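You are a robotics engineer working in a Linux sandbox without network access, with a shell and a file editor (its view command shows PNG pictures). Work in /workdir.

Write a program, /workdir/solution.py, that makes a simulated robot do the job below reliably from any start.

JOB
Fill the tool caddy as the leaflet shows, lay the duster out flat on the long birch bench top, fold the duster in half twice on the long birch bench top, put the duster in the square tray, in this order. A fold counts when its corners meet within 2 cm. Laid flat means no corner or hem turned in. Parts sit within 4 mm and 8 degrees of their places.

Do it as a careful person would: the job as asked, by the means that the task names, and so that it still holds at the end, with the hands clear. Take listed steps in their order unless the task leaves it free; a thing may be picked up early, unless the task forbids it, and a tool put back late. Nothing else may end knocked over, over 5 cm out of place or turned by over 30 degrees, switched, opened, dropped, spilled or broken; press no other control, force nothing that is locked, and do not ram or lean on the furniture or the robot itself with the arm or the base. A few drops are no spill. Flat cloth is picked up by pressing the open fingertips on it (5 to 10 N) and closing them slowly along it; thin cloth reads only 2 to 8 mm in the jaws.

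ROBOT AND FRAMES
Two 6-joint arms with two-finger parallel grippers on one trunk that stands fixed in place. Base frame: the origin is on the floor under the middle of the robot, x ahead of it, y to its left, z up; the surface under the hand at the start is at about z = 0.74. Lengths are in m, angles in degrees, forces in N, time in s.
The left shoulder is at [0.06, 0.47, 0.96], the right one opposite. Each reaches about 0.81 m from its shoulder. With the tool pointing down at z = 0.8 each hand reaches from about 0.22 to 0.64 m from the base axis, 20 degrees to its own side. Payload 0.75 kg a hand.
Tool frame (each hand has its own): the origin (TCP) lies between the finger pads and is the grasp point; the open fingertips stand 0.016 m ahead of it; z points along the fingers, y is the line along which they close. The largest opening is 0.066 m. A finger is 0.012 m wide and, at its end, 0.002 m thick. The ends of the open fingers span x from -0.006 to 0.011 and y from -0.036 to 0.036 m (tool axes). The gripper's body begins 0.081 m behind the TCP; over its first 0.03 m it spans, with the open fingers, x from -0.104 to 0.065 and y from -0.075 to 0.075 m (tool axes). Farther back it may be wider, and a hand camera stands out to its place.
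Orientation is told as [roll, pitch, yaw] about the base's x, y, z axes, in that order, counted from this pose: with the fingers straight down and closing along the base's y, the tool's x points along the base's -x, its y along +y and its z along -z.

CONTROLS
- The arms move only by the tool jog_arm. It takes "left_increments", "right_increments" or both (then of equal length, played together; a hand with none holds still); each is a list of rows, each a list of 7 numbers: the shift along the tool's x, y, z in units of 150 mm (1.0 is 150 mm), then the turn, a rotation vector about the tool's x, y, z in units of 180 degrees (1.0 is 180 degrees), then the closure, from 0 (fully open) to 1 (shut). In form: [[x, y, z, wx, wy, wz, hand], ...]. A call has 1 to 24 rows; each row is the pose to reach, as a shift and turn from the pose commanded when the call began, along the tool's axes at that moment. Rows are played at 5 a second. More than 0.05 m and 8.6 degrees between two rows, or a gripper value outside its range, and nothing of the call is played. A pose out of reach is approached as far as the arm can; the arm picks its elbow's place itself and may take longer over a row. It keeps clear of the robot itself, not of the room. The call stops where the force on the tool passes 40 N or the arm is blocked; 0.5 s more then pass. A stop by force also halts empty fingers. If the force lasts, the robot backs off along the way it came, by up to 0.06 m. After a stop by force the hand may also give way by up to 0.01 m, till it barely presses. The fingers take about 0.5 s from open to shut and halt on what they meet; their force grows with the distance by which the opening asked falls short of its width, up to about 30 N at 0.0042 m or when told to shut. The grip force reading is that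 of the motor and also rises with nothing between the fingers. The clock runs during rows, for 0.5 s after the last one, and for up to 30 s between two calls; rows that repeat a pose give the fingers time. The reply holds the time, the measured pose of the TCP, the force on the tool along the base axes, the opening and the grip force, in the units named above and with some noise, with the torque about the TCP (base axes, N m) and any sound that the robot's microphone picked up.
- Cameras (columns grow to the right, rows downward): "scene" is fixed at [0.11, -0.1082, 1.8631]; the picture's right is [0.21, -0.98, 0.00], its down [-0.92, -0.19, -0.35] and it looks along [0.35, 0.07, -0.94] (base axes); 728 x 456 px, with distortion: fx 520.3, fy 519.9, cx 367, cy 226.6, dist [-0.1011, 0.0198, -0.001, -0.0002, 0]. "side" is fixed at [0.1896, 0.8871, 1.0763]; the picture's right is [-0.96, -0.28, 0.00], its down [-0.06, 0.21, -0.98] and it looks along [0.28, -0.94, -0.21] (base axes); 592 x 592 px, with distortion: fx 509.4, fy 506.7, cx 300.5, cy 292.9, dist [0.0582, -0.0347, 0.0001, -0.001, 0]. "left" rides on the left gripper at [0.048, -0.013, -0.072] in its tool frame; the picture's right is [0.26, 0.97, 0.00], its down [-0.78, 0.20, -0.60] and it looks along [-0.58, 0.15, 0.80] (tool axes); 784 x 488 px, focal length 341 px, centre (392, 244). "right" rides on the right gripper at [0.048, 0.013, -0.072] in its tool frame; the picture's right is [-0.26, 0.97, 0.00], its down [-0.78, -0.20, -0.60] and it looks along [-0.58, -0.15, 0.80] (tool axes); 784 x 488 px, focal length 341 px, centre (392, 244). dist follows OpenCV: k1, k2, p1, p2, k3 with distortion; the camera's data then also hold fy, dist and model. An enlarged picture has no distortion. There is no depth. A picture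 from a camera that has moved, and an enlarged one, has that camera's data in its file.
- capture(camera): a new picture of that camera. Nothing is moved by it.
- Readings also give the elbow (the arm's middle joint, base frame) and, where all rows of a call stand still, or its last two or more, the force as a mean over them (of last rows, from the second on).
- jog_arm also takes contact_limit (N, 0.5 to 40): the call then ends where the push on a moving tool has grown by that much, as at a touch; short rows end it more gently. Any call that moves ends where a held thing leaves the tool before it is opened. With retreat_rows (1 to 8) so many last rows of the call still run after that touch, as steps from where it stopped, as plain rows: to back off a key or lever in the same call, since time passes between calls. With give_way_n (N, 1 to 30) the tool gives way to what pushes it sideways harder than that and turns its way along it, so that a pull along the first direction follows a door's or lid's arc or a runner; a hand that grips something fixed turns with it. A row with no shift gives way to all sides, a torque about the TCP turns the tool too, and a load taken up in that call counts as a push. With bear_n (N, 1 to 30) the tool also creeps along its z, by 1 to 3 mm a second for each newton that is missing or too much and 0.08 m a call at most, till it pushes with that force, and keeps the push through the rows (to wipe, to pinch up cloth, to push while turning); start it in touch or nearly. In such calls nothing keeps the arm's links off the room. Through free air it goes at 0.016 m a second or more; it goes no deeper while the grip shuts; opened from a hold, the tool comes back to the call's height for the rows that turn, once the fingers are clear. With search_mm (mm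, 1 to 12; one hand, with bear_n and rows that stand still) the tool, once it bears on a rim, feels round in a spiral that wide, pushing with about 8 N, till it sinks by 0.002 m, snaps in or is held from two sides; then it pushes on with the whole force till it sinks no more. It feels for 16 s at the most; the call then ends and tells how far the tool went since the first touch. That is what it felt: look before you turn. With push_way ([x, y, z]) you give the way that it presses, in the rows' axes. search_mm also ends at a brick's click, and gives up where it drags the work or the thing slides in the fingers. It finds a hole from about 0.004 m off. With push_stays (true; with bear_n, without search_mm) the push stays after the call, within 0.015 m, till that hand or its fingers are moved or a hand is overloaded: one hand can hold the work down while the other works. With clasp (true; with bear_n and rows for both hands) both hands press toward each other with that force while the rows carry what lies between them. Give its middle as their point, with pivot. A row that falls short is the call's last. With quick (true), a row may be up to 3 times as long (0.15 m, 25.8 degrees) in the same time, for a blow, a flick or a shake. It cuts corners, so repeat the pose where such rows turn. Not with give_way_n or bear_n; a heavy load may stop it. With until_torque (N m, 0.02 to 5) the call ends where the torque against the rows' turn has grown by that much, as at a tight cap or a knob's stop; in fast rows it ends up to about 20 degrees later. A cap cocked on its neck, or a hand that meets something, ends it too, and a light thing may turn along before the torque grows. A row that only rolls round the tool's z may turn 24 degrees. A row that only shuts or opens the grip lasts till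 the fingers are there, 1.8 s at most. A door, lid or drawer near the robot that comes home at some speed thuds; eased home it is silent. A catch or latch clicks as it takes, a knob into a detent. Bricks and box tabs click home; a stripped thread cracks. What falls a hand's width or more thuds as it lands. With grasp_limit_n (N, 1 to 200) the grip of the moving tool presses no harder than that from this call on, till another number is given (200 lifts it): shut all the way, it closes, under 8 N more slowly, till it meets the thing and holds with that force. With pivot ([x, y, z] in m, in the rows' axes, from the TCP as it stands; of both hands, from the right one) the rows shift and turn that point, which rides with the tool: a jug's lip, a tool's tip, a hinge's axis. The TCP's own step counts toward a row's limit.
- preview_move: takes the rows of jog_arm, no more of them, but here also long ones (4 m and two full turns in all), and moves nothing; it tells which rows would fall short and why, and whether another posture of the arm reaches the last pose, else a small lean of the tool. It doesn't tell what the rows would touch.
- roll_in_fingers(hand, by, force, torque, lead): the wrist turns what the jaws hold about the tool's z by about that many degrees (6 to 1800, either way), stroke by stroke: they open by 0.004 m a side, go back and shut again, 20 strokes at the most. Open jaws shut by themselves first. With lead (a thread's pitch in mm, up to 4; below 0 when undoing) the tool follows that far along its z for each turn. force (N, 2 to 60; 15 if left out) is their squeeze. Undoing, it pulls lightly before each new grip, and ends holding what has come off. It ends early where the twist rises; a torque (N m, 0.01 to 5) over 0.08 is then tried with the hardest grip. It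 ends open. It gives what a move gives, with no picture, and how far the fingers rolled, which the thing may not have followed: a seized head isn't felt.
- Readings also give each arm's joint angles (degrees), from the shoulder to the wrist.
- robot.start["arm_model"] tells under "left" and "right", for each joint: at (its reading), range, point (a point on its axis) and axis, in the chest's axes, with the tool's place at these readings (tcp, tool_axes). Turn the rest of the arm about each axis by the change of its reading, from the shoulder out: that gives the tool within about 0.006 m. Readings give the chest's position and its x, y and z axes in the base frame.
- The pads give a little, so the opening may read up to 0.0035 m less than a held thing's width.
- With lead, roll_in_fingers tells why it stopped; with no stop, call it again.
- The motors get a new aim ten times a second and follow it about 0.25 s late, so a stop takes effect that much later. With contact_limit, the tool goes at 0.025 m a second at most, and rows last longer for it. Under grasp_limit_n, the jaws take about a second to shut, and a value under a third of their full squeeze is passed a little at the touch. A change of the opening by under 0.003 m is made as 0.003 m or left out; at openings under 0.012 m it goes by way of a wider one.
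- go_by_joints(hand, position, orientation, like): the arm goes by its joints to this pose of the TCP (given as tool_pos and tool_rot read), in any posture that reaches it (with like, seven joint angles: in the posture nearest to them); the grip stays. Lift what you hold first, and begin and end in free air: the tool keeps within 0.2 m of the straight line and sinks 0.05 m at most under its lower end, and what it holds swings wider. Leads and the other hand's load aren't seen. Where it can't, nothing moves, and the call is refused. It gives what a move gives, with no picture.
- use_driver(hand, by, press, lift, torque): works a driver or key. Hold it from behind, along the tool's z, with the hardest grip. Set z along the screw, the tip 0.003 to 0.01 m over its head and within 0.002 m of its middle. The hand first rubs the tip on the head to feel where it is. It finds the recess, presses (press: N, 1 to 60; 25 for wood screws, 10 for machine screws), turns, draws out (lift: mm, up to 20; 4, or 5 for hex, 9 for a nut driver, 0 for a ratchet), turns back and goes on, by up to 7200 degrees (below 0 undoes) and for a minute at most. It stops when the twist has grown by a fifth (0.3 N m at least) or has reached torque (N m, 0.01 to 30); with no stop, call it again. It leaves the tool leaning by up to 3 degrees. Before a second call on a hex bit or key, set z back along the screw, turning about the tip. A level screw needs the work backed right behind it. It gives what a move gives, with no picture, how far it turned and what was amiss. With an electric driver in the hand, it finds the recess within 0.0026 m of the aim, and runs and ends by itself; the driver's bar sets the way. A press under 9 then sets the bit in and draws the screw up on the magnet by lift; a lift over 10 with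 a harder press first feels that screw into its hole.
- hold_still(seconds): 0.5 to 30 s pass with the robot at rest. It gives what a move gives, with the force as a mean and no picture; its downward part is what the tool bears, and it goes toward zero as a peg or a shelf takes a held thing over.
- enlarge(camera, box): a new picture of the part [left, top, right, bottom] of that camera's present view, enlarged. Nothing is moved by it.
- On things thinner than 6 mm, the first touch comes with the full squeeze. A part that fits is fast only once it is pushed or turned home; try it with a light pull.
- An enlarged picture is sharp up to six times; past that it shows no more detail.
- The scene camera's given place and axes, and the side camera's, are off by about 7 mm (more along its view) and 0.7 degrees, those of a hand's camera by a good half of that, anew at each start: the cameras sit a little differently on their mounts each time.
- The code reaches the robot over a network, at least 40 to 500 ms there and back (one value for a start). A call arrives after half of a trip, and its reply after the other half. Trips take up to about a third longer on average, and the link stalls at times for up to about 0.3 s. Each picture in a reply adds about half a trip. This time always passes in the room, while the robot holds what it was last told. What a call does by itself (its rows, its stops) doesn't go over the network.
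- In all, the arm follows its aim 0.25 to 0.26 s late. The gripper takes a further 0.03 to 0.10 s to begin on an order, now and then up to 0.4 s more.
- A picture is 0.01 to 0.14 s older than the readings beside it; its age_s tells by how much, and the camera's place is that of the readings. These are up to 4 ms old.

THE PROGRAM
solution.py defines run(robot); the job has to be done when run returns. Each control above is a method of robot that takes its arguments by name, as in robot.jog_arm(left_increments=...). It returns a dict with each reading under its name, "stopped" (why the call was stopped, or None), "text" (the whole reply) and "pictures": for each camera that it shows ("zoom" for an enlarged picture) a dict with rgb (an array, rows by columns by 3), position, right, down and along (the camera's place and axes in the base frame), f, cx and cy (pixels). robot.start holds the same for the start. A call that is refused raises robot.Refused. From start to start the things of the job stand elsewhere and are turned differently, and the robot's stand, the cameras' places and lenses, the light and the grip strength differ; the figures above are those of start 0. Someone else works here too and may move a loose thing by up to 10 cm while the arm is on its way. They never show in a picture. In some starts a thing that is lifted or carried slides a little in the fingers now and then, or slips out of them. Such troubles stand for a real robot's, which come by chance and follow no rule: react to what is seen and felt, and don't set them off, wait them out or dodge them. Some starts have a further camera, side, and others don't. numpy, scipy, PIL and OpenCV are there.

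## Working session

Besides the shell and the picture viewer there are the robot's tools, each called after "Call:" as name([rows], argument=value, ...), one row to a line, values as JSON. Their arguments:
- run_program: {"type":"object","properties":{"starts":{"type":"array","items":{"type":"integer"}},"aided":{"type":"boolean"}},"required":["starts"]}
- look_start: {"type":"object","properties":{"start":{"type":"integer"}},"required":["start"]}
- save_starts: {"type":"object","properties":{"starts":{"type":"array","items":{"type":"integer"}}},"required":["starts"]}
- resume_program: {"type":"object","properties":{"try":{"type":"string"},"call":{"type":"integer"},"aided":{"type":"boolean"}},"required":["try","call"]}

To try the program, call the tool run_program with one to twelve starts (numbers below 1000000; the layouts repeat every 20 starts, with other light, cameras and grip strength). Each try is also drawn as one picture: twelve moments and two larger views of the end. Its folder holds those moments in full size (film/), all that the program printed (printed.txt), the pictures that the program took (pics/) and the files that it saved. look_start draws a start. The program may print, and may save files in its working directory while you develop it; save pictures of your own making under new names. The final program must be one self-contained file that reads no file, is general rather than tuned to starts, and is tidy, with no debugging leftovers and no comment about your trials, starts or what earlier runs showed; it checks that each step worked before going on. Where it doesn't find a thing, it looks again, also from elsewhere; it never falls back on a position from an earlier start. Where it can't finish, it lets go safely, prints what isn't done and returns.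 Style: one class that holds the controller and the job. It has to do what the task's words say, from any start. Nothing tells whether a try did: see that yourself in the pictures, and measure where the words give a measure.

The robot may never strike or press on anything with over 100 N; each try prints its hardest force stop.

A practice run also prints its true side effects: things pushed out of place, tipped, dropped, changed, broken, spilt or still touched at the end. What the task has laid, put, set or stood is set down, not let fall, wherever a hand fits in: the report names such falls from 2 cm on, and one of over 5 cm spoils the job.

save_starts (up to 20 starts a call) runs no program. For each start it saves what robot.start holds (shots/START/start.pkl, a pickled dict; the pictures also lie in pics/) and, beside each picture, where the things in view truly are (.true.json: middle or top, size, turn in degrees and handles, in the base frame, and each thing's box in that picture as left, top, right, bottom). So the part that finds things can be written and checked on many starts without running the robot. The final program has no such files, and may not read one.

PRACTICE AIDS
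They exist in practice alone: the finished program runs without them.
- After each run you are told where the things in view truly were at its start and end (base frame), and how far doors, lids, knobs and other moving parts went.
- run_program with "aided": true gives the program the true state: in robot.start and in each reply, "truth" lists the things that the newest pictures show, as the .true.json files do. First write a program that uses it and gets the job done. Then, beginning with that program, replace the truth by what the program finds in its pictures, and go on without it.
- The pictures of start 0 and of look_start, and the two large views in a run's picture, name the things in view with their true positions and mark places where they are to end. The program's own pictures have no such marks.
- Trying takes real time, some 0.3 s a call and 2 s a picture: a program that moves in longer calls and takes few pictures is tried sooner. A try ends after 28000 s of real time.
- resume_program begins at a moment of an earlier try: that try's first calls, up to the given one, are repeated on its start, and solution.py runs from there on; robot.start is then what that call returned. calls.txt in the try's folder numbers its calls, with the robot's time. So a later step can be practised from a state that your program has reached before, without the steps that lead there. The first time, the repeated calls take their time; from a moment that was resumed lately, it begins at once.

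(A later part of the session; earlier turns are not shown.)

```bash
cd /workdir; cat parts/60_flatten.py; cat dev/exp.py
```

```text
    # ---- Laying the duster flat ----

    def crookedness(self, cloth, left, right):
        """How far the nearer part of the outline strays from the line between two tips."""
        across = np.cross(UP, unit(right.point - left.point))
        offsets = np.roll((cloth.outline - left.point) @ across, -left.index)
        arcs = np.split(offsets, [(right.index - left.index) % len(offsets)])
        return min(np.abs(arc).max() for arc in arcs)

    def recall_tips(self, cloth):
        """A tip that was just held is as likely a corner as before; the one that trailed last is one."""
        for tip in cloth.tips:
            away = min((length(tip.point - grip.point) for grip in self.released), default=1.0)
            tip.fresh = away > 0.06
        for grip in self.released:
            near = [tip for tip in cloth.tips if length(tip.point - grip.point) < 0.06]
            if near:
                tip = min(near, key=lambda tip: tip.angle)
                tip.trust = max(grip.trust * (1.0 if tip.angle < 105 else 0.5), tip.trust * (cloth.share > 0.8))
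        if self.released and cloth.tips:
            first, last = self.released[0].point, self.released[-1].point
            along = unit(last - first)
            tail = max(cloth.tips, key=lambda tip: length(tip.point - first - along * (along @ (tip.point - first))))
            tail.trust = max(tail.trust, 0.75 * np.exp(-(max(0.0, tail.angle - 100) / 20) ** 2))

    def edge_grips(self, cloth):
        """Pairs of tips with a straight piece of hem between them, each with its merit."""
        for left, right in permutations(cloth.tips, 2):
            span = length(left.point - right.point)
            if 0.17 < span < 0.32 and (left.fresh or right.fresh):
                crooked = self.crookedness(cloth, left, right)
                merit = (0.4 + 1.1 * left.trust + 0.9 * right.trust + 8 * min(0.0, span - 0.27)
                         + 0.7 * (span > (0.255 if left.fresh and right.fresh else 0.284))
                         - min(max(0.0, crooked - 0.012) / 0.03, 1.0))
                yield Record(merit=merit, grips=[self.hem_grip(cloth, tip.point, other.point, tip.trust)
                                                 for tip, other in ((left, right), (right, left))])

    def kite_grips(self, cloth):
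        """The head of a duster that was drawn out by a corner, and a point on its broader flank."""
        for head in cloth.tips:
            rays = cloth.outline - head.point
            tail = rays[length(rays).argmax()]
            if length(tail) > 0.335 and head.angle < 100 and len(self.released) == 1:
                flanks = np.flatnonzero(np.abs(length(rays) - 0.27) < 0.005)
                widths = rays[flanks] @ np.cross(UP, unit(tail))
                flank = self.describe_tip(cloth, flanks[np.abs(widths).argmax()])
                head.trust, flank.trust = max(head.trust, min(0.9, (length(tail) - 0.33) / 0.07)), 0.0
                yield Record(merit=0.3 + 1.3 * head.trust + 12 * min(widths.max(), -widths.min(), 0.035),
                             grips=[self.tip_grip(head), self.tip_grip(flank)])

    def corner_grips(self, cloth, *pair):
        """Grips at both ends of the hem between two corners."""
        trusts = [max((tip.trust for tip in cloth.tips if length(tip.point - corner) < 0.03), default=0.0)
                  for corner in cloth.corners]
        return [self.hem_grip(cloth, cloth.corners[own], cloth.corners[other], trusts[own])
                for own, other in (pair, pair[::-1])]

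    def open_further(self, cloth, daring):
        """Choose the most promising way to lay the duster out anew, and do it."""
        self.recall_tips(cloth)
        ways = [Record(merit=tip.trust + 2 * length(tip.point - cloth.middle) - max(tip.angle, 70) / 200
                       + 0.4 * tip.fresh - 2 * max(0.0, cloth.share - 0.55), grips=[self.tip_grip(tip)],
                       along=heading(tip.inward)) for tip in cloth.tips]
        ways += [Record(merit=-2.0, grips=[Grip(point, 0.036, 90)], along=0.0)
                 for point in cloth.inside[self.chance.integers(len(cloth.inside), size=12)]]
        if cloth.share > 0.3:
            ways += self.edge_grips(cloth)
        if cloth.share > 0.36:
            ways += self.kite_grips(cloth)
        if self.fetched and cloth.share > 0.38 and 0.265 < cloth.sides[2] < 0.31 and cloth.gaps[2:].max() < 0.04:
            ways.append(Record(merit=1.9, grips=self.corner_grips(cloth, 3, 2)))
        near, self.fetched = cloth.share > 0.5 and self.plan_pair(*self.corner_grips(cloth, 0, 1), INSETS), False
        if near:
            ways.append(Record(merit=2.5 * cloth.share - 1.4, grips=self.corner_grips(cloth, 0, 1)))
            ways.append(Record(merit=10 * cloth.share - 6.8, grips=[]))
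        for way in ways:
            way.merit += daring * self.chance.normal()
        while ways:
            way = ways.pop(np.argmax([way.merit for way in ways]))
            if not way.grips:
                self.say('FETCH', round(way.merit, 1))
                span = self.take_near_hem(near)
                return self.fetch(span, self.grip_depths(cloth)) if span else self.let_go()
            if len(way.grips) == 1:
                if plan := self.plan_pinch("right", way.grips[0], way.along, either_way=True):
                    self.say('DRAG', round(way.merit, 1), round(plan.trust, 1))
                    return self.drag_out(plan)
            elif plans := self.plan_pair(*way.grips, INSETS):
                self.say('SPREAD', round(way.merit, 1), *[round(plan.trust, 1) for plan in plans])
                return self.spread(plans)
            elif near and length([grip.point for grip in way.grips] - cloth.ends[:1:-1]).max() < 0.04:
                ways.append(Record(merit=way.merit - (0.3 if cloth.share > 0.8 else 1.0), grips=[]))

    def strokes(self, cloth):
        """Strokes (name, pin, way) for the hems and corners that may be turned in, the likeliest first."""
        pairs = [(1, 2), (0, 3), (0, 0), (1, 1), (2, 2), (3, 3), (2, 1), (3, 0), (1, 0), (0, 1), (2, 3), (3, 2)]
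        for own, other in pairs:
            corner, side = cloth.corners[own], cloth.corners[own] - cloth.corners[other]
            if own == other and cloth.gaps[own] > 0.009:
                yield (own, other), *self.corner_stroke(cloth, own)
            elif own != other and length(side) < 0.286:
                outward, inward = unit(side), unit(cloth.middle - corner)
                aside = unit(inward - outward * (outward @ inward))
                yield (own, other), corner - 0.045 * outward + 0.018 * aside, outward

    def stroke_out(self, cloth):
        """Smooth a nearly flat duster for as long as that helps; gives it as it is seen then."""
        done, fruitless = [], 0
        while fruitless < 3 and cloth.share > 0.75 and cloth.sides.min() > 0.22 and cloth.sides.max() < 0.31:
            stroke = next((stroke for stroke in self.strokes(cloth) if stroke[0] not in done), None)
            if stroke is None:
                break
            done.append(stroke[0])
            if self.smooth(*stroke[1:]):
                self.say('SMOOTH', *stroke[0])
                before, cloth = cloth, self.see_cloth()
                gain = max((cloth.sides - before.sides).max(), (before.gaps - cloth.gaps).max())
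                fruitless = (fruitless + 1) * (gain < 0.004)
        return cloth

    def is_flat(self, cloth, leeway=0.0):
        return (cloth.share > 0.93 - 3 * leeway and cloth.sides.min() > 0.28 - leeway
                and cloth.gaps.max() < 0.014 + leeway)

    def flatten(self):
        """Lay the duster out and smooth it until it is flat; gives it as it is seen then."""
        best, stale = 0.0, 0
        for lays in range(MOST_LAYS):
            self.find_tray()
            cloth = self.see_cloth()
            self.mark(f'it{self.n}')
            short = self.origin[0] - cloth.corners[:2, 0].min()
            if cloth.share > 0.75 and short > 0.012:
                self.say('SLIDE', round(short * 1000))
                self.slide(cloth, np.array([short + 0.012, 0, 0]))
                cloth = self.see_cloth()
            cloth = self.stroke_out(cloth)
            if self.is_flat(cloth, 0.001 * max(0, lays - 8)):
                return cloth
            best, stale = max(best, cloth.share), (stale + 1) * (cloth.share < best + 0.02)
            self.open_further(cloth, min(0.05 + 0.05 * stale, 0.4))
        raise RuntimeError("the duster did not come out flat")
import sys,time,pickle,traceback
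from job import *
import job
np.set_printoptions(precision=1,suppress=True,linewidth=200)
class Exp(Job):
    """experiment wrapper: logs calls, keeps truth"""
    shut=1; squeeze=25
    def __init__(s,robot,resume=None,closure=None):
        s.n=0; s.t0=time.time(); s.log=[]; s.truth={}; s.views=[]; s.note(robot.start)
        if resume is None:
            super().__init__(robot); s.sidepic=robot.start['pictures'].get('side'); return
        s.robot=robot; s.state=robot.start; s.restore(resume); s.sightings=[]; s.views=[None]
        if not hasattr(s,'sidepic'): s.sidepic=pickle.load(open(f"/workdir/shots/{resume.split('start')[1].split('/')[0]}/start.pkl",'rb'))['pictures']['side']
        s.fetched=False; s.pleats={}; s.released=getattr(s,'released',[]); s.misses=0; s.choose_ground()
        if 'left_tool_pos' not in s.state: s.call('hold_still',seconds=.5)
        for h in HANDS:
            s.lead[h]=np.zeros(6); s.lead[h][1:3]=s.strain(h); s.closure[h]=1. if s.opening(h)<.012 else 1-s.opening(h)/FULL_OPENING
    def note(s,r):
        if r.get('truth'):
            s.all=r['truth']
            for t in r['truth']: s.truth[t['name']]=t
    def call(s,control,**kw):
        r=super().call(control,**kw); s.n+=1; s.note(r)
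        s.log.append((control,kw,{k:v for k,v in r.items() if k not in('pictures','text')}))
        if r.get('stopped') and 'contact_limit' not in kw: s.say('STOP',r['stopped'])
        return r
    def view(s,camera,picture):
        v=super().view(camera,picture)
        s.views.append((s.n,{k:x for k,x in vars(v).items() if k not in('rgb','shades','blurred')},getattr(s,'all',None),s.state.get(camera+'_gripper_width'))); return v
    def say(s,*a):
        with open('out.txt','a') as f: print(f"[{s.n} {s.state['clock']:.0f}s {time.time()-s.t0:.0f}r]",*a,file=f)
    def keep(s):
        return {k:v for k,v in vars(s).items() if k not in('robot','state','log','views','n','t0','truth','all','sightings')}
    def mark(s,name):
        pickle.dump((s.n,s.keep()),open(name+'.pkl','wb')); s.say('MARK',name)
    def restore(s,path):
        n,d=pickle.load(open(path,'rb')); vars(s).update(d); s.n=n
    def dump(s): pickle.dump((s.log,s.views,s.keep()),open('log.pkl','wb'))
    def prep(s): s.prepare()
    def go(s,f):
        try: f(s)
        except Exception as e: s.say(" < ".join(f"{f.name}:{f.lineno}" for f in traceback.extract_tb(e.__traceback__)[::-1][:7]),repr(e)); print('EXC',repr(e)[:150])
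        s.dump()
    def prepare(s):
        super().prepare()
        c=np.array(s.truth['tool caddy']['centre']); s.tc=frame(at_height(c,CADDY_TOP))
        s.fix=s.caddy@np.linalg.inv(s.tc); s.choose_ground()
        s.say('cal',len(s.sightings),s.fix[:3,3]*1000,*[np.degrees(s.offsets[h]) for h in HANDS]); s.mark('cal')
    def check(s,tag,plan):
        ts=[t for t in s.all if any(k in t['name'] for k in('tube','dropper','punch'))]
        P=s.pose(plan.hand)@plan.held; mid=carry(P,s.shapes[plan.name].height/2*UP); t=min(ts,key=lambda t:length(np.array(t['centre'])-mid))
        hole=np.array(s.truth['tool caddy']['centre'])+turn(np.radians(s.truth['tool caddy']['yaw']+90)*UP)@[*HOLES[plan.name],0]; hole[2]=.759
        e=mid-plan.goal[:3,3]; tr=np.array(t['centre'])-hole
        s.say(tag,'foot',(P[:3,3]-plan.goal[:3,3])*1000,'est-true',(e-tr)*1000,'tilt',round(np.degrees(np.arccos(P[2,2])),1),t['tilt'],'yaw',t['yaw'],'F',s.state[plan.hand+'_wrist_force'])
    def survey(s):
        old=dict(s.parts); super().survey()
        T=parts_of(s.all,s.fix); s.say('survey',*[f"{n[:3]}:"+('LOST' if n not in s.parts else 'IN' if s.seated(n) else ('lie' if s.parts[n][2,2]<.7 else '')+(f"{length(carry(s.parts[n],.034*UP)-carry(T[n],.034*UP))*1000:.0f}" if n in T else '?')) for n in PARTS],s.truth['tool caddy']['centre'],s.truth['tool caddy']['yaw'])
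    def under(s,far,onward,aims): s.say('under2',(far+s.extent(s.see_cloth(),-onward,aims))*1000)
    def pinched(s,*ps):
      for p in ps:
        d=length(s.corners()-p.point); s.say('pinch',p.hand,'corner',d.argmin(),round(d.min()*1000),'lean',f'{np.degrees(np.arccos(-p.pose[2,2])):.0f}/{np.degrees(wrapped(p.yaw-p.along)):.0f}','w',round(s.opening(p.hand)*1000,1))
    def corners(s): return carry(s.fix,s.truth['duster']['own_corners'])
    def see_cloth(s,*a):
        c=super().see_cloth(*a); s.draw(c.view,'held' if s.pleats else 'see',c,a[0] if a and a[0] is not None else ()); return c
    def snap(s,tag=''):
        m=carry(s.fix,s.truth['duster']['centre']) if not s.pleats else at_height(s.fingertip(list(s.pleats)[0]),BENCH)+[.04,.06,0]; v=s.look_down(m[:2]-.22,m[:2]+.22); s.draw(v,tag,None,m)
    def draw(s,v,tag,c=None,mid=()):
        m=s.origin; lo,hi=m[:2]-(.04,.36),m[:2]+(.40,.03)
        if len(mid): lo,hi=mid[:2]-(.22,.195),mid[:2]+(.22,.195)
        g=ground(lo,hi,BENCH+.003,.001)[::-1,::-1]
        t=np.ascontiguousarray(np.nan_to_num(sample(v.rgb.astype(np.float32),project(v,g))).astype(np.uint8))
        px=lambda p:(int((g[0,0,1]-p[1])*1000),int((g[0,0,0]-p[0])*1000))
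        if c:
            for q in c.tips: cv2.line(t,px(q.point),px(q.point+.016*q.inward),(0,0,255),1); cv2.putText(t,f'{q.angle:.0f}/{q.trust*10:.0f}',px(q.point-.012*q.inward),0,.45,(0,0,255),1)
        msg=[tag,c and round(c.share,2)]
        if 'duster' in s.truth:
            d=s.truth['duster']
            for i,p in enumerate(s.corners()): cv2.circle(t,px(p),2,(255,0,0),-1); cv2.putText(t,str(i),px(p-[.004,.004,0]),0,.5,(255,0,0),1)
            msg+=['open',d['lies_open'],'top',d['top_z'],((s.corners()-m)*[1000,-1000,1000]).round().astype(int).tolist()]
        if c: msg+=['quad',((c.corners-m)[:,:2]*[1000,-1000]).round().astype(int).tolist(),'sides',(c.sides*1000).round().astype(int),'gaps',(c.gaps*1000).round().astype(int)]
        cv2.imwrite(f's{s.n:03d}_{tag}.png',t[:,:,::-1]); s.say(*msg)
    def hand(s,h,tag=''):
        v=s.look(h); c=project(v,s.fingertip(h)).astype(int); im=v.rgb[max(0,c[1]-110):c[1]+150,max(0,c[0]-130):c[0]+130]
        cv2.imwrite(f's{s.n:03d}_{h[0]}{tag}.png',im[:,:,::-1])
    def tails(s,tag=''):
        C=s.corners(); s.say(tag,*[f"{h[0]} tip {((s.fingertip(h)-s.origin)*[1000,-1000,1000]).round()} corner {((C[length(C-s.fingertip(h)).argmin()]-s.fingertip(h))*[1000,-1000,1000]).round()}" for h in s.pleats])
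    def variant(s):
        n=int(open('/workdir/v/n').read()); open('/workdir/v/n','w').write(str(n+1)); s.say('VARIANT',n); return n
    def rep(s,h,tag=''): s.say(tag,h,s.fingertip(h)*1000,'F',s.state[h+'_wrist_force'],'w',s.opening(h),s.state[h+'_finger_force'],s.state['stopped'])
    def side(s,tag=''):
        p=s.sidepic
        if p is None or not getattr(s,'sides',False): return
        from u import proj
        c=s.caddy[:3,3]; uv=proj(p,np.array([[x,c[1]-y,z] for x in (c[0]-.27,c[0]+.12) for y in (.28,.4) for z in (.73,1.17)]))
        box=np.clip(np.r_[uv.min(0),uv.max(0)],0,591).astype(int).tolist()
        r=s.robot.enlarge(camera='side',box=box); s.note(r); z=r['pictures']['zoom']['rgb']; s.n+=1; s.views.append(None)
        if 'duster' in s.truth: s.say('side',tag,((s.corners()-s.origin)*[1000,-1000,1000]).round().astype(int).tolist())
        k=440/max(z.shape); cv2.imwrite(f's{s.n:03d}_side_{tag}.png',cv2.resize(z,None,fx=k,fy=k,interpolation=cv2.INTER_AREA)[:,:,::-1])
COL=['black','blue','red','yellow']
def parts_of(ts,fix=np.eye(4)):
    out={}; tubes=[t for t in ts if t['name']=='parts tube']
    if len(tubes)<4: tubes=[]
    for n,t in list(zip([c+' tube' for c in COL],tubes))+[(n,t) for t in ts for n in('dropper','punch') if n in t['name']]:
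        R=turn([0,0,np.radians(t['yaw'])])
        if t['tilt']>45: R=np.array([[0,1,0],[0,0,-1],[-1,0,0.]])
        out[n]=fix@frame(np.array(t['centre'])-R[:,2]*t['size'][2]/2,R)
    return out
def closeup(s,q,tag,size=.045):
    """scene close-up round a point, with true corners"""
    v=s.look_down(q[:2]-size-.01,q[:2]+size+.01); cell=size*2/225
    g=ground(q[:2]-size,q[:2]+size,BENCH+.003,cell)[::-1,::-1]
    t=np.ascontiguousarray(np.nan_to_num(sample(v.rgb.astype(np.float32),project(v,g))).astype(np.uint8))[:225,:225].copy()
    for i,p in enumerate(s.corners()):
        px=(int((g[0,0,1]-p[1])/cell),int((g[0,0,0]-p[0])/cell)); cv2.circle(t,px,2,(255,0,0),-1); cv2.putText(t,f'{i} z{(p[2]-BENCH)*1000:.0f}',px,0,.45,(255,0,0),1)
    cv2.imwrite(f's{s.n:03d}_c{tag}.png',t[:,:,::-1]); s.say('closeup',tag,((s.corners()-s.origin)*[1000,-1000,1000]).round().astype(int).tolist(),s.truth['duster']['lies_open'])
Exp.closeup=closeup
def meet(s,tag=''):
    C=s.corners(); D=length(C[:,None]-C)*1000
    s.say('MEET',tag,*[f'{a}{b}:{D[a,b]:.0f}' for a in range(4) for b in range(a) if D[a,b]<120],'open',s.truth['duster']['lies_open'],((C-s.origin)*[1000,-1000,1000]).round().astype(int).tolist())
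Exp.meet=meet
def auto(robot,*pats):
    """the Exp resumed from the mark whose clock matches"""
    import glob,re
    for pat in pats:
        for f in sorted(glob.glob(f'/workdir/runs/{pat}/out.txt')):
            for m in re.finditer(r'\[(\d+) (\d+)s \d+r\] MARK (\w+)',open(f).read()):
                if abs(int(m[2])-robot.start['clock'])<2.5: return Exp(robot,f.replace('out.txt',m[3]+'.pkl'))
    raise RuntimeError('no mark')
def peek(s,h,q,yaws,tag):
    """hand-camera close-ups of a point from several headings"""
    for yaw in yaws:
        for lean in (0,-15,15,-30,30):
            A=pointing(np.radians(yaw),np.radians(lean)); P=frame(at_height(q,BENCH+.05)+.045*at_height(A[:,0],0),A)
            if s.slack(h,P)>0: break
        else: continue
        s.closure[h]=0.; s.move({h:s.route(h,P,.86)})
        v=s.look(h); c=project(v,at_height(q,BENCH+.005)); box=np.clip(np.r_[c-95,c+95],0,[783,487,783,487]).astype(int).tolist()
        z=s.view(h,s.call('enlarge',camera=h,box=box)['pictures']['zoom']); im=z.rgb.copy()
        for i,p in enumerate(s.corners()):
            px=tuple(project(z,p).astype(int).tolist())
            if max(map(abs,px))<2000: cv2.circle(im,px,4,(255,0,0),-1); cv2.putText(im,str(i),px,0,1,(255,0,0),2)
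        cv2.imwrite(f's{s.n:03d}_peek{tag}{yaw}.png',im[:,:,::-1])
    s.meet(tag)
Exp.peek=peek

def detail(s,c,tag):
    half=np.ptp(c.outline,axis=0)[:2]/2+.02; v=s.look_down(c.middle[:2]-half,c.middle[:2]+half)
    pickle.dump((tag,{k:x for k,x in vars(v).items() if k not in('shades','blurred')},{k:x for k,x in vars(c).items() if k not in('view','inside','light')},s.corners()),open(f'd{s.n:03d}_{tag}.pkl','wb'))
Exp.detail=detail

def shifts(s,tag,C0,way):
    d=(s.corners()-C0)*1000; b=d[C0[:,2].argmin()]; o=np.argsort(C0[:,2]); s.say('SH',tag,b.round().astype(int),'rel on',((d-b)@way)[o].round().astype(int),'x',((d-b)@np.cross(UP,way))[o].round().astype(int),'w',round(s.opening('right')*1000,1),s.state['right_finger_force'])
Exp.shifts=shifts
```

Call:
run_program(starts=[180,182,183,184,185,186,187,189,191,193,194,198], aided=true)

```text
start 180: the program ran to its end; ended at 1552 s after 690 calls; force stops 0; side effects: none; picture: runs/076_start180/film.png
truly, at the start (base frame, m): parts tube middle [0.394, 0.044, 0.783], turned 16.0 degrees; parts tube middle [0.456, 0.061, 0.783], turned 40.0 degrees; parts tube middle [0.456, 0.205, 0.783], turned 17.0 degrees; parts tube middle [0.387, 0.169, 0.783], turned -112.0 degrees; gear oil dropper middle [0.342, 0.16, 0.789], turned -168.0 degrees; round pin punch middle [0.43, 0.13, 0.791], turned -90.0 degrees; duster middle [0.494, -0.188, 0.756], its own corners [[0.578, -0.139, 0.741], [0.59, -0.223, 0.748], [0.405, -0.196, 0.741], [0.432, -0.128, 0.741]], 27% lying open; long birch bench top top [0.67, -0.16, 0.74], turned -90.0 degrees; square tray top [0.413, -0.469, 0.744], turned -93.0 degrees; caddy board middle [0.45, 0.13, 0.744], turned -90.0 degrees; tool caddy middle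 [0.535, 0.13, 0.766], turned -90.0 degrees
truly, at the end (base frame, m): parts tube middle [0.559, 0.185, 0.793], turned 17.0 degrees; parts tube middle [0.559, 0.13, 0.793], turned 10.0 degrees; parts tube middle [0.559, 0.073, 0.793], turned -28.0 degrees; parts tube middle [0.512, 0.186, 0.793], turned -142.0 degrees; gear oil dropper middle [0.513, 0.129, 0.799], turned -90.0 degrees; round pin punch middle [0.512, 0.074, 0.801], turned -60.0 degrees; duster middle [0.368, -0.15, 0.746], its own corners [[0.311, -0.024, 0.75], [0.32, -0.309, 0.759], [0.531, -0.19, 0.758], [0.323, -0.032, 0.755]], 53% lying open; long birch bench top top [0.67, -0.16, 0.74], turned -90.0 degrees; square tray top [0.413, -0.469, 0.744], turned -93.0 degrees; square tray middle [0.413, -0.469, 0.752], turned -93.0 degrees; caddy board middle [0.45, 0.13, 0.744], turned -90.0 degrees; tool caddy middle [0.535, 0.13, 0.766], turned -90.0 degrees

start 182: the program ran to its end; ended at 1496 s after 742 calls; force stops 6, the hardest at 47 N; side effects: none; picture: runs/076_start182/film.png
truly, at the start (base frame, m): parts tube middle [0.402, 0.077, 0.783], turned -96.0 degrees; parts tube middle [0.425, -0.045, 0.754], turned 176.0 degrees; parts tube middle [0.346, 0.179, 0.783], turned -51.0 degrees; parts tube middle [0.319, 0.115, 0.783], turned -16.0 degrees; gear oil dropper middle [0.369, 0.024, 0.789], turned -145.0 degrees; round pin punch middle [0.38, 0.13, 0.791], turned -90.0 degrees; duster middle [0.437, -0.135, 0.757], its own corners [[0.537, -0.094, 0.741], [0.526, -0.177, 0.75], [0.338, -0.13, 0.742], [0.435, -0.046, 0.74]], 25% lying open; long birch bench top top [0.62, -0.16, 0.74], turned -90.0 degrees; square tray top [0.384, -0.454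, 0.744], turned -87.0 degrees; caddy board middle [0.4, 0.13, 0.744], turned -90.0 degrees; tool caddy middle [0.485, 0.13, 0.766], turned -90.0 degrees
truly, at the end (base frame, m): parts tube middle [0.509, 0.185, 0.793], turned -95.0 degrees; parts tube middle [0.509, 0.13, 0.793], turned -33.0 degrees; parts tube middle [0.508, 0.074, 0.793], turned -79.0 degrees; parts tube middle [0.463, 0.185, 0.793], turned 17.0 degrees; gear oil dropper middle [0.463, 0.13, 0.799], turned -89.0 degrees; round pin punch middle [0.462, 0.074, 0.801], turned -60.0 degrees; duster middle [0.466, -0.164, 0.75], its own corners [[0.296, -0.052, 0.741], [0.488, -0.152, 0.741], [0.636, -0.256, 0.755], [0.494, -0.178, 0.741]], 42% lying open; long birch bench top top [0.62, -0.16, 0.74], turned -90.0 degrees; square tray top [0.384, -0.455, 0.744], turned -87.0 degrees; caddy board middle [0.4, 0.13, 0.744], turned -90.0 degrees; tool caddy middle [0.485, 0.13, 0.766], turned -90.0 degrees; square tray middle [0.384, -0.455, 0.752], turned -87.0 degrees

start 183: the program ran to its end; ended at 1555 s after 685 calls; force stops 0; side effects: none; picture: runs/076_start183/film.png
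truly, at the start (base frame, m): parts tube middle [0.401, 0.04, 0.783], turned -117.0 degrees; parts tube middle [0.375, -0.025, 0.783], turned -70.0 degrees; parts tube middle [0.382, 0.166, 0.783], turned -61.0 degrees; parts tube middle [0.374, 0.11, 0.783], turned 51.0 degrees; gear oil dropper middle [0.438, 0.118, 0.789], turned 41.0 degrees; round pin punch middle [0.43, 0.08, 0.791], turned -90.0 degrees; duster middle [0.439, -0.236, 0.758], its own corners [[0.489, -0.17, 0.741], [0.534, -0.237, 0.744], [0.353, -0.282, 0.741], [0.368, -0.16, 0.751]], 29% lying open; long birch bench top top [0.67, -0.21, 0.74], turned -90.0 degrees; square tray top [0.427, -0.499, 0.744], turned -82.0 degrees; caddy board middle [0.45, 0.08, 0.744], turned -90.0 degrees; tool caddy middle [0.535, 0.08, 0.766], turned -90.0 degrees
truly, at the end (base frame, m): parts tube middle [0.557, 0.138, 0.793], turned -164.0 degrees; parts tube middle [0.556, 0.083, 0.793], turned -89.0 degrees; parts tube middle [0.555, 0.026, 0.793], turned -18.0 degrees; parts tube middle [0.513, 0.139, 0.793], turned 65.0 degrees; gear oil dropper middle [0.511, 0.083, 0.799], turned 178.0 degrees; round pin punch middle [0.51, 0.027, 0.801], turned -31.0 degrees; duster middle [0.393, -0.204, 0.741], its own corners [[0.25, -0.357, 0.74], [0.536, -0.34, 0.757], [0.538, -0.057, 0.747], [0.25, -0.07, 0.752]], 99% lying open; long birch bench top top [0.67, -0.21, 0.74], turned -90.0 degrees; square tray top [0.427, -0.499, 0.744], turned -82.0 degrees; square tray middle [0.427, -0.499, 0.752], turned -82.0 degrees; caddy board middle [0.449, 0.086, 0.744], turned -92.0 degrees; tool caddy middle [0.534, 0.083, 0.766], turned -92.0 degrees

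start 184: the program ran to its end; ended at 1405 s after 697 calls; force stops 0; side effects: none; picture: runs/076_start184/film.png
truly, at the start (base frame, m): parts tube middle [0.405, 0.023, 0.783], turned -36.0 degrees; parts tube middle [0.351, 0.062, 0.783], turned 54.0 degrees; parts tube middle [0.3, 0.126, 0.783], turned -140.0 degrees; parts tube middle [0.406, 0.171, 0.783], turned -21.0 degrees; gear oil dropper middle [0.312, 0.194, 0.789], turned 117.0 degrees; round pin punch middle [0.38, 0.13, 0.791], turned -90.0 degrees; duster middle [0.465, -0.205, 0.756], its own corners [[0.542, -0.164, 0.741], [0.552, -0.248, 0.743], [0.377, -0.19, 0.741], [0.427, -0.111, 0.741]], 26% lying open; long birch bench top top [0.62, -0.16, 0.74], turned -90.0 degrees; square tray top [0.38, -0.457, 0.744], turned -95.0 degrees; tool caddy middle [0.485, 0.13, 0.766], turned -90.0 degrees; caddy board middle [0.4, 0.13, 0.744], turned -90.0 degrees; square tray middle [0.38, -0.457, 0.752], turned -95.0 degrees
truly, at the end (base frame, m): parts tube middle [0.509, 0.186, 0.793], turned -52.0 degrees; parts tube middle [0.508, 0.129, 0.793], turned 68.0 degrees; parts tube middle [0.508, 0.074, 0.793], turned -95.0 degrees; parts tube middle [0.462, 0.186, 0.793], turned -67.0 degrees; gear oil dropper middle [0.463, 0.13, 0.799], turned -179.0 degrees; round pin punch middle [0.463, 0.073, 0.801], turned -60.0 degrees; duster middle [0.327, -0.197, 0.749], its own corners [[0.413, -0.278, 0.773], [0.366, -0.23, 0.747], [0.317, -0.01, 0.75], [0.331, -0.27, 0.77]], 35% lying open; long birch bench top top [0.62, -0.16, 0.74], turned -90.0 degrees; square tray top [0.38, -0.457, 0.744], turned -95.0 degrees; square tray middle [0.38, -0.457, 0.752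], turned -95.0 degrees; caddy board middle [0.4, 0.13, 0.744], turned -90.0 degrees; tool caddy middle [0.485, 0.13, 0.766], turned -90.0 degrees

start 185: the program ran to its end; ended at 1449 s after 664 calls; force stops 0; side effects: none; picture: runs/076_start185/film.png
truly, at the start (base frame, m): parts tube middle [0.328, 0.06, 0.783], turned -164.0 degrees; parts tube middle [0.305, 0.149, 0.783], turned 73.0 degrees; parts tube middle [0.403, 0.177, 0.783], turned 77.0 degrees; parts tube middle [0.323, 0.103, 0.783], turned -95.0 degrees; gear oil dropper middle [0.295, 0.21, 0.789], turned -90.0 degrees; round pin punch middle [0.38, 0.13, 0.791], turned -90.0 degrees; duster middle [0.4, -0.104, 0.757], its own corners [[0.481, -0.07, 0.741], [0.482, -0.158, 0.746], [0.344, -0.078, 0.741], [0.351, -0.03, 0.747]], 25% lying open; long birch bench top top [0.62, -0.16, 0.74], turned -90.0 degrees; square tray top [0.387, -0.446, 0.744], turned -87.0 degrees; caddy board middle [0.4, 0.13, 0.744], turned -90.0 degrees; tool caddy middle [0.485, 0.13, 0.766], turned -90.0 degrees
truly, at the end (base frame, m): parts tube middle [0.509, 0.187, 0.793], turned -134.0 degrees; parts tube middle [0.508, 0.131, 0.793], turned 72.0 degrees; parts tube middle [0.508, 0.075, 0.793], turned 61.0 degrees; parts tube middle [0.462, 0.188, 0.793], turned -65.0 degrees; gear oil dropper middle [0.463, 0.131, 0.799], turned 0.0 degrees; round pin punch middle [0.462, 0.075, 0.801], turned -61.0 degrees; duster middle [0.364, -0.175, 0.745], its own corners [[0.298, 0.001, 0.765], [0.522, -0.108, 0.75], [0.421, -0.328, 0.749], [0.38, -0.244, 0.755]], 65% lying open; long birch bench top top [0.62, -0.16, 0.74], turned -90.0 degrees; square tray top [0.387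, -0.446, 0.744], turned -87.0 degrees; square tray middle [0.387, -0.446, 0.752], turned -87.0 degrees; caddy board middle [0.4, 0.132, 0.744], turned -90.0 degrees; tool caddy middle [0.485, 0.131, 0.766], turned -90.0 degrees

start 186: the program ran to its end; ended at 445 s after 266 calls; force stops 0; side effects: none; picture: runs/076_start186/film.png
truly, at the start (base frame, m): parts tube middle [0.314, 0.009, 0.783], turned -95.0 degrees; parts tube middle [0.426, -0.036, 0.753], turned 178.0 degrees; parts tube middle [0.378, 0.215, 0.783], turned -90.0 degrees; parts tube middle [0.367, 0.049, 0.783], turned -32.0 degrees; gear oil dropper middle [0.316, 0.17, 0.789], turned -140.0 degrees; round pin punch middle [0.38, 0.13, 0.791], turned -90.0 degrees; duster middle [0.41, -0.145, 0.757], its own corners [[0.466, -0.09, 0.741], [0.503, -0.16, 0.747], [0.332, -0.159, 0.741], [0.33, -0.105, 0.747]], 24% lying open; long birch bench top top [0.62, -0.16, 0.74], turned -90.0 degrees; square tray top [0.387, -0.447, 0.744], turned -95.0 degrees; caddy board middle [0.4, 0.13, 0.744], turned -90.0 degrees; tool caddy middle [0.485, 0.13, 0.766], turned -90.0 degrees
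truly, at the end (base frame, m): parts tube middle [0.507, 0.186, 0.793], turned -80.0 degrees; parts tube middle [0.509, 0.13, 0.793], turned 19.0 degrees; parts tube middle [0.509, 0.073, 0.793], turned -59.0 degrees; parts tube middle [0.463, 0.186, 0.793], turned -2.0 degrees; gear oil dropper middle [0.463, 0.129, 0.799], turned -90.0 degrees; round pin punch middle [0.463, 0.073, 0.801], turned -59.0 degrees; duster middle [0.409, -0.145, 0.756], its own corners [[0.471, -0.078, 0.741], [0.504, -0.154, 0.745], [0.331, -0.159, 0.741], [0.33, -0.106, 0.747]], 24% lying open; long birch bench top top [0.62, -0.16, 0.74], turned -90.0 degrees; square tray top [0.387, -0.447, 0.744], turned -95.0 degrees; caddy board middle [0.4, 0.13, 0.744], turned -90.0 degrees
EXC RuntimeError('the caddy was not found')

start 187: the program ran to its end; ended at 1398 s after 714 calls; force stops 0; side effects: none; picture: runs/076_start187/film.png
truly, at the start (base frame, m): parts tube middle [0.443, 0.181, 0.783], turned -153.0 degrees; parts tube middle [0.352, 0.246, 0.783], turned -158.0 degrees; parts tube middle [0.395, 0.219, 0.783], turned -91.0 degrees; parts tube middle [0.331, 0.319, 0.783], turned -7.0 degrees; gear oil dropper middle [0.426, 0.307, 0.789], turned 170.0 degrees; round pin punch middle [0.43, 0.23, 0.791], turned -90.0 degrees; duster middle [0.395, -0.045, 0.755], its own corners [[0.454, 0.007, 0.741], [0.491, -0.063, 0.749], [0.304, -0.065, 0.741], [0.346, 0.037, 0.741]], 27% lying open; long birch bench top top [0.67, -0.06, 0.74], turned -90.0 degrees; square tray top [0.404, -0.341, 0.744], turned -84.0 degrees; caddy board middle [0.45, 0.23, 0.744], turned -90.0 degrees; tool caddy middle [0.535, 0.23, 0.766], turned -90.0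 degrees; square tray middle [0.404, -0.341, 0.752], turned -84.0 degrees
truly, at the end (base frame, m): parts tube middle [0.559, 0.286, 0.793], turned -140.0 degrees; parts tube middle [0.557, 0.23, 0.793], turned -159.0 degrees; parts tube middle [0.558, 0.174, 0.793], turned -107.0 degrees; parts tube middle [0.511, 0.286, 0.793], turned 7.0 degrees; gear oil dropper middle [0.511, 0.23, 0.799], turned 179.0 degrees; round pin punch middle [0.511, 0.175, 0.801], turned -77.0 degrees; duster middle [0.444, -0.07, 0.742], its own corners [[0.585, -0.217, 0.741], [0.299, -0.208, 0.741], [0.296, 0.081, 0.742], [0.592, 0.072, 0.741]], 97% lying open; long birch bench top top [0.67, -0.06, 0.74], turned -90.0 degrees; square tray top [0.404, -0.341, 0.744], turned -84.0 degrees; square tray middle [0.404, -0.341, 0.752], turned -84.0 degrees; caddy board middle [0.45, 0.231, 0.744], turned -90.0 degrees; tool caddy middle [0.535, 0.23, 0.766], turned -90.0 degrees

start 189: the program ran to its end; ended at 1131 s after 578 calls; force stops 0; side effects: duster on the floor; picture: runs/076_start189/film.png
truly, at the start (base frame, m): parts tube middle [0.403, 0.04, 0.783], turned 117.0 degrees; parts tube middle [0.352, -0.028, 0.783], turned 76.0 degrees; parts tube middle [0.428, 0.165, 0.783], turned -90.0 degrees; parts tube middle [0.362, 0.103, 0.783], turned -80.0 degrees; gear oil dropper middle [0.345, 0.16, 0.789], turned -90.0 degrees; round pin punch middle [0.43, 0.08, 0.791], turned -90.0 degrees; duster middle [0.467, -0.222, 0.756], its own corners [[0.545, -0.196, 0.741], [0.555, -0.277, 0.752], [0.388, -0.206, 0.741], [0.409, -0.164, 0.742]], 24% lying open; long birch bench top top [0.67, -0.21, 0.74], turned -90.0 degrees; square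 tray top [0.421, -0.509, 0.744], turned -84.0 degrees; caddy board middle [0.45, 0.08, 0.744], turned -90.0 degrees; tool caddy middle [0.535, 0.08, 0.766], turned -90.0 degrees
truly, at the end (base frame, m): parts tube middle [0.558, 0.136, 0.793], turned 56.0 degrees; parts tube middle [0.558, 0.081, 0.793], turned 91.0 degrees; parts tube middle [0.559, 0.025, 0.793], turned -45.0 degrees; parts tube middle [0.512, 0.136, 0.793], turned -65.0 degrees; gear oil dropper middle [0.512, 0.081, 0.799], turned -89.0 degrees; round pin punch middle [0.512, 0.025, 0.801], turned -90.0 degrees; duster middle [0.305, -0.189, 0.007], its own corners [[0.249, -0.274, 0.001], [0.346, -0.362, 0.001], [0.384, -0.184, 0.005], [0.351, -0.059, 0.01]], 52% lying open; long birch bench top top [0.67, -0.21, 0.74], turned -90.0 degrees; square tray top [0.422, -0.509, 0.744], turned -84.0 degrees

start 191: the program ran to its end; ended at 1716 s after 759 calls; force stops 0; side effects: none; picture: runs/076_start191/film.png
truly, at the start (base frame, m): parts tube middle [0.348, 0.016, 0.783], turned -156.0 degrees; parts tube middle [0.345, -0.04, 0.783], turned -42.0 degrees; parts tube middle [0.412, 0.039, 0.783], turned -115.0 degrees; parts tube middle [0.396, 0.119, 0.783], turned 161.0 degrees; gear oil dropper middle [0.342, 0.121, 0.789], turned -170.0 degrees; round pin punch middle [0.43, 0.08, 0.791], turned -90.0 degrees; duster middle [0.506, -0.161, 0.757], its own corners [[0.592, -0.12, 0.742], [0.601, -0.201, 0.748], [0.452, -0.119, 0.741], [0.499, -0.068, 0.741]], 24% lying open; long birch bench top top [0.67, -0.21, 0.74], turned -90.0 degrees; square tray top [0.42, -0.495, 0.744], turned -81.0 degrees; caddy board middle [0.45, 0.08, 0.744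], turned -90.0 degrees; tool caddy middle [0.535, 0.08, 0.766], turned -90.0 degrees
truly, at the end (base frame, m): parts tube middle [0.558, 0.138, 0.793], turned -142.0 degrees; parts tube middle [0.559, 0.082, 0.793], turned 5.0 degrees; parts tube middle [0.557, 0.025, 0.793], turned -176.0 degrees; parts tube middle [0.512, 0.138, 0.793], turned 160.0 degrees; gear oil dropper middle [0.513, 0.081, 0.799], turned -91.0 degrees; round pin punch middle [0.511, 0.026, 0.801], turned -90.0 degrees; duster middle [0.368, -0.182, 0.745], its own corners [[0.546, -0.214, 0.741], [0.316, -0.046, 0.76], [0.314, -0.063, 0.764], [0.296, -0.349, 0.741]], 59% lying open; long birch bench top top [0.67, -0.21, 0.74], turned -90.0 degrees; square tray top [0.419, -0.5, 0.744], turned -82.0 degrees; square tray middle [0.419, -0.5, 0.752], turned -82.0 degrees; caddy board middle [0.45, 0.083, 0.744], turned -90.0 degrees; tool caddy middle [0.535, 0.082, 0.766], turned -90.0 degrees

start 193: the program ran to its end; ended at 1450 s after 610 calls; force stops 0; side effects: none; picture: runs/076_start193/film.png
truly, at the start (base frame, m): parts tube middle [0.44, 0.104, 0.783], turned -70.0 degrees; parts tube middle [0.365, 0.061, 0.783], turned -9.0 degrees; parts tube middle [0.455, 0.221, 0.783], turned 105.0 degrees; parts tube middle [0.365, 0.106, 0.783], turned 90.0 degrees; gear oil dropper middle [0.34, 0.234, 0.789], turned 2.0 degrees; round pin punch middle [0.43, 0.18, 0.791], turned -90.0 degrees; duster middle [0.424, -0.133, 0.758], its own corners [[0.506, -0.075, 0.741], [0.517, -0.162, 0.748], [0.333, -0.16, 0.743], [0.399, -0.049, 0.741]], 27% lying open; long birch bench top top [0.67, -0.11, 0.74], turned -90.0 degrees; square tray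 top [0.425, -0.406, 0.744], turned -85.0 degrees; caddy board middle [0.45, 0.18, 0.744], turned -90.0 degrees; tool caddy middle [0.535, 0.18, 0.766], turned -90.0 degrees
truly, at the end (base frame, m): parts tube middle [0.558, 0.236, 0.793], turned -71.0 degrees; parts tube middle [0.558, 0.18, 0.793], turned 36.0 degrees; parts tube middle [0.557, 0.125, 0.793], turned 150.0 degrees; parts tube middle [0.511, 0.236, 0.793], turned 105.0 degrees; gear oil dropper middle [0.512, 0.179, 0.799], turned 0.0 degrees; round pin punch middle [0.512, 0.124, 0.801], turned -60.0 degrees; duster middle [0.368, -0.127, 0.743], its own corners [[0.386, 0.03, 0.752], [0.456, -0.029, 0.742], [0.466, -0.278, 0.743], [0.406, -0.248, 0.748]], 59% lying open; long birch bench top top [0.67, -0.11, 0.74], turned -90.0 degrees; square tray top [0.425, -0.406, 0.744], turned -85.0 degrees; caddy board middle [0.45, 0.18, 0.744], turned -90.0 degrees; tool caddy middle [0.535, 0.18, 0.766], turned -90.0 degrees; square tray middle [0.425, -0.406, 0.752], turned -85.0 degrees; caddy leaflet middle [0.87, -0.073, 0.873], turned -79.0 degrees

start 194: the program ran to its end; ended at 387 s after 231 calls; force stops 0; side effects: none; picture: runs/076_start194/film.png
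truly, at the start (base frame, m): parts tube middle [0.368, 0.063, 0.783], turned 85.0 degrees; parts tube middle [0.289, 0.106, 0.783], turned 83.0 degrees; parts tube middle [0.347, 0.23, 0.783], turned 162.0 degrees; parts tube middle [0.283, 0.186, 0.783], turned -70.0 degrees; gear oil dropper middle [0.295, 0.26, 0.789], turned -90.0 degrees; round pin punch middle [0.38, 0.18, 0.791], turned -90.0 degrees; duster middle [0.436, -0.062, 0.757], its own corners [[0.527, -0.024, 0.743], [0.533, -0.096, 0.762], [0.347, -0.064, 0.742], [0.462, 0.015, 0.752]], 26% lying open; long birch bench top top [0.62, -0.11, 0.74], turned -90.0 degrees; square tray top [0.371, -0.391, 0.744], turned -90.0 degrees; caddy board middle [0.4, 0.18, 0.744], turned -90.0 degrees; tool caddy middle [0.485, 0.18, 0.766], turned -90.0 degrees; square tray middle [0.371, -0.391, 0.752], turned -90.0 degrees
truly, at the end (base frame, m): parts tube middle [0.509, 0.236, 0.793], turned 101.0 degrees; parts tube middle [0.509, 0.179, 0.793], turned 83.0 degrees; parts tube middle [0.507, 0.124, 0.793], turned 162.0 degrees; parts tube middle [0.463, 0.235, 0.793], turned -25.0 degrees; gear oil dropper middle [0.463, 0.18, 0.799], turned -90.0 degrees; round pin punch middle [0.463, 0.123, 0.801], turned -60.0 degrees; duster middle [0.436, -0.062, 0.757], its own corners [[0.527, -0.024, 0.743], [0.533, -0.096, 0.762], [0.347, -0.064, 0.742], [0.462, 0.015, 0.752]], 26% lying open; long birch bench top top [0.62, -0.11, 0.74], turned -90.0 degrees; square tray top [0.371, -0.391, 0.744], turned -90.0 degrees; caddy board middle [0.4, 0.18, 0.744], turned -90.0 degrees; square tray middle [0.371, -0.391, 0.752], turned -90.0 degrees
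EXC RuntimeError('the caddy was not found')

start 198: the program ran to its end; ended at 1651 s after 784 calls; force stops 0; side effects: none; picture: runs/076_start198/film.png
truly, at the start (base frame, m): parts tube middle [0.334, -0.035, 0.783], turned -153.0 degrees; parts tube middle [0.433, 0.136, 0.783], turned 107.0 degrees; parts tube middle [0.506, -0.036, 0.783], turned -27.0 degrees; parts tube middle [0.338, 0.042, 0.783], turned -116.0 degrees; gear oil dropper middle [0.37, 0.123, 0.789], turned -20.0 degrees; round pin punch middle [0.43, 0.08, 0.791], turned -90.0 degrees; duster middle [0.431, -0.13, 0.755], its own corners [[0.532, -0.115, 0.741], [0.51, -0.195, 0.742], [0.354, -0.085, 0.741], [0.46, -0.036, 0.756]], 28% lying open; long birch bench top top [0.67, -0.21, 0.74], turned -90.0 degrees; square tray top [0.394, -0.496, 0.744], turned -92.0 degrees; caddy board middle [0.45, 0.08, 0.744], turned -90.0 degrees; tool caddy middle [0.535, 0.08, 0.766], turned -90.0 degrees
truly, at the end (base frame, m): parts tube middle [0.556, 0.138, 0.793], turned -144.0 degrees; parts tube middle [0.554, 0.083, 0.793], turned 135.0 degrees; parts tube middle [0.553, 0.027, 0.793], turned -15.0 degrees; parts tube middle [0.511, 0.14, 0.793], turned -91.0 degrees; gear oil dropper middle [0.509, 0.084, 0.799], turned -3.0 degrees; round pin punch middle [0.507, 0.028, 0.801], turned -92.0 degrees; duster middle [0.342, -0.198, 0.745], its own corners [[0.34, -0.36, 0.741], [0.318, -0.081, 0.766], [0.398, -0.03, 0.751], [0.448, -0.306, 0.741]], 50% lying open; long birch bench top top [0.67, -0.21, 0.74], turned -90.0 degrees; square tray top [0.394, -0.496, 0.744], turned -92.0 degrees; square tray middle [0.394, -0.496, 0.752], turned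 -92.0 degrees; caddy board middle [0.447, 0.086, 0.744], turned -92.0 degrees; tool caddy middle [0.532, 0.083, 0.766], turned -92.0 degrees; teal t-shirt middle [0.643, -0.711, 0.772], its own corners (two of the hem, then the upper outer ends) [[0.564, -0.715, 0.741], [0.636, -0.707, 0.741], [0.692, -0.809, 0.741], [0.588, -0.634, 0.741]], the middle of its top edge [0.727, -0.733, 0.745], 21% lying open
```

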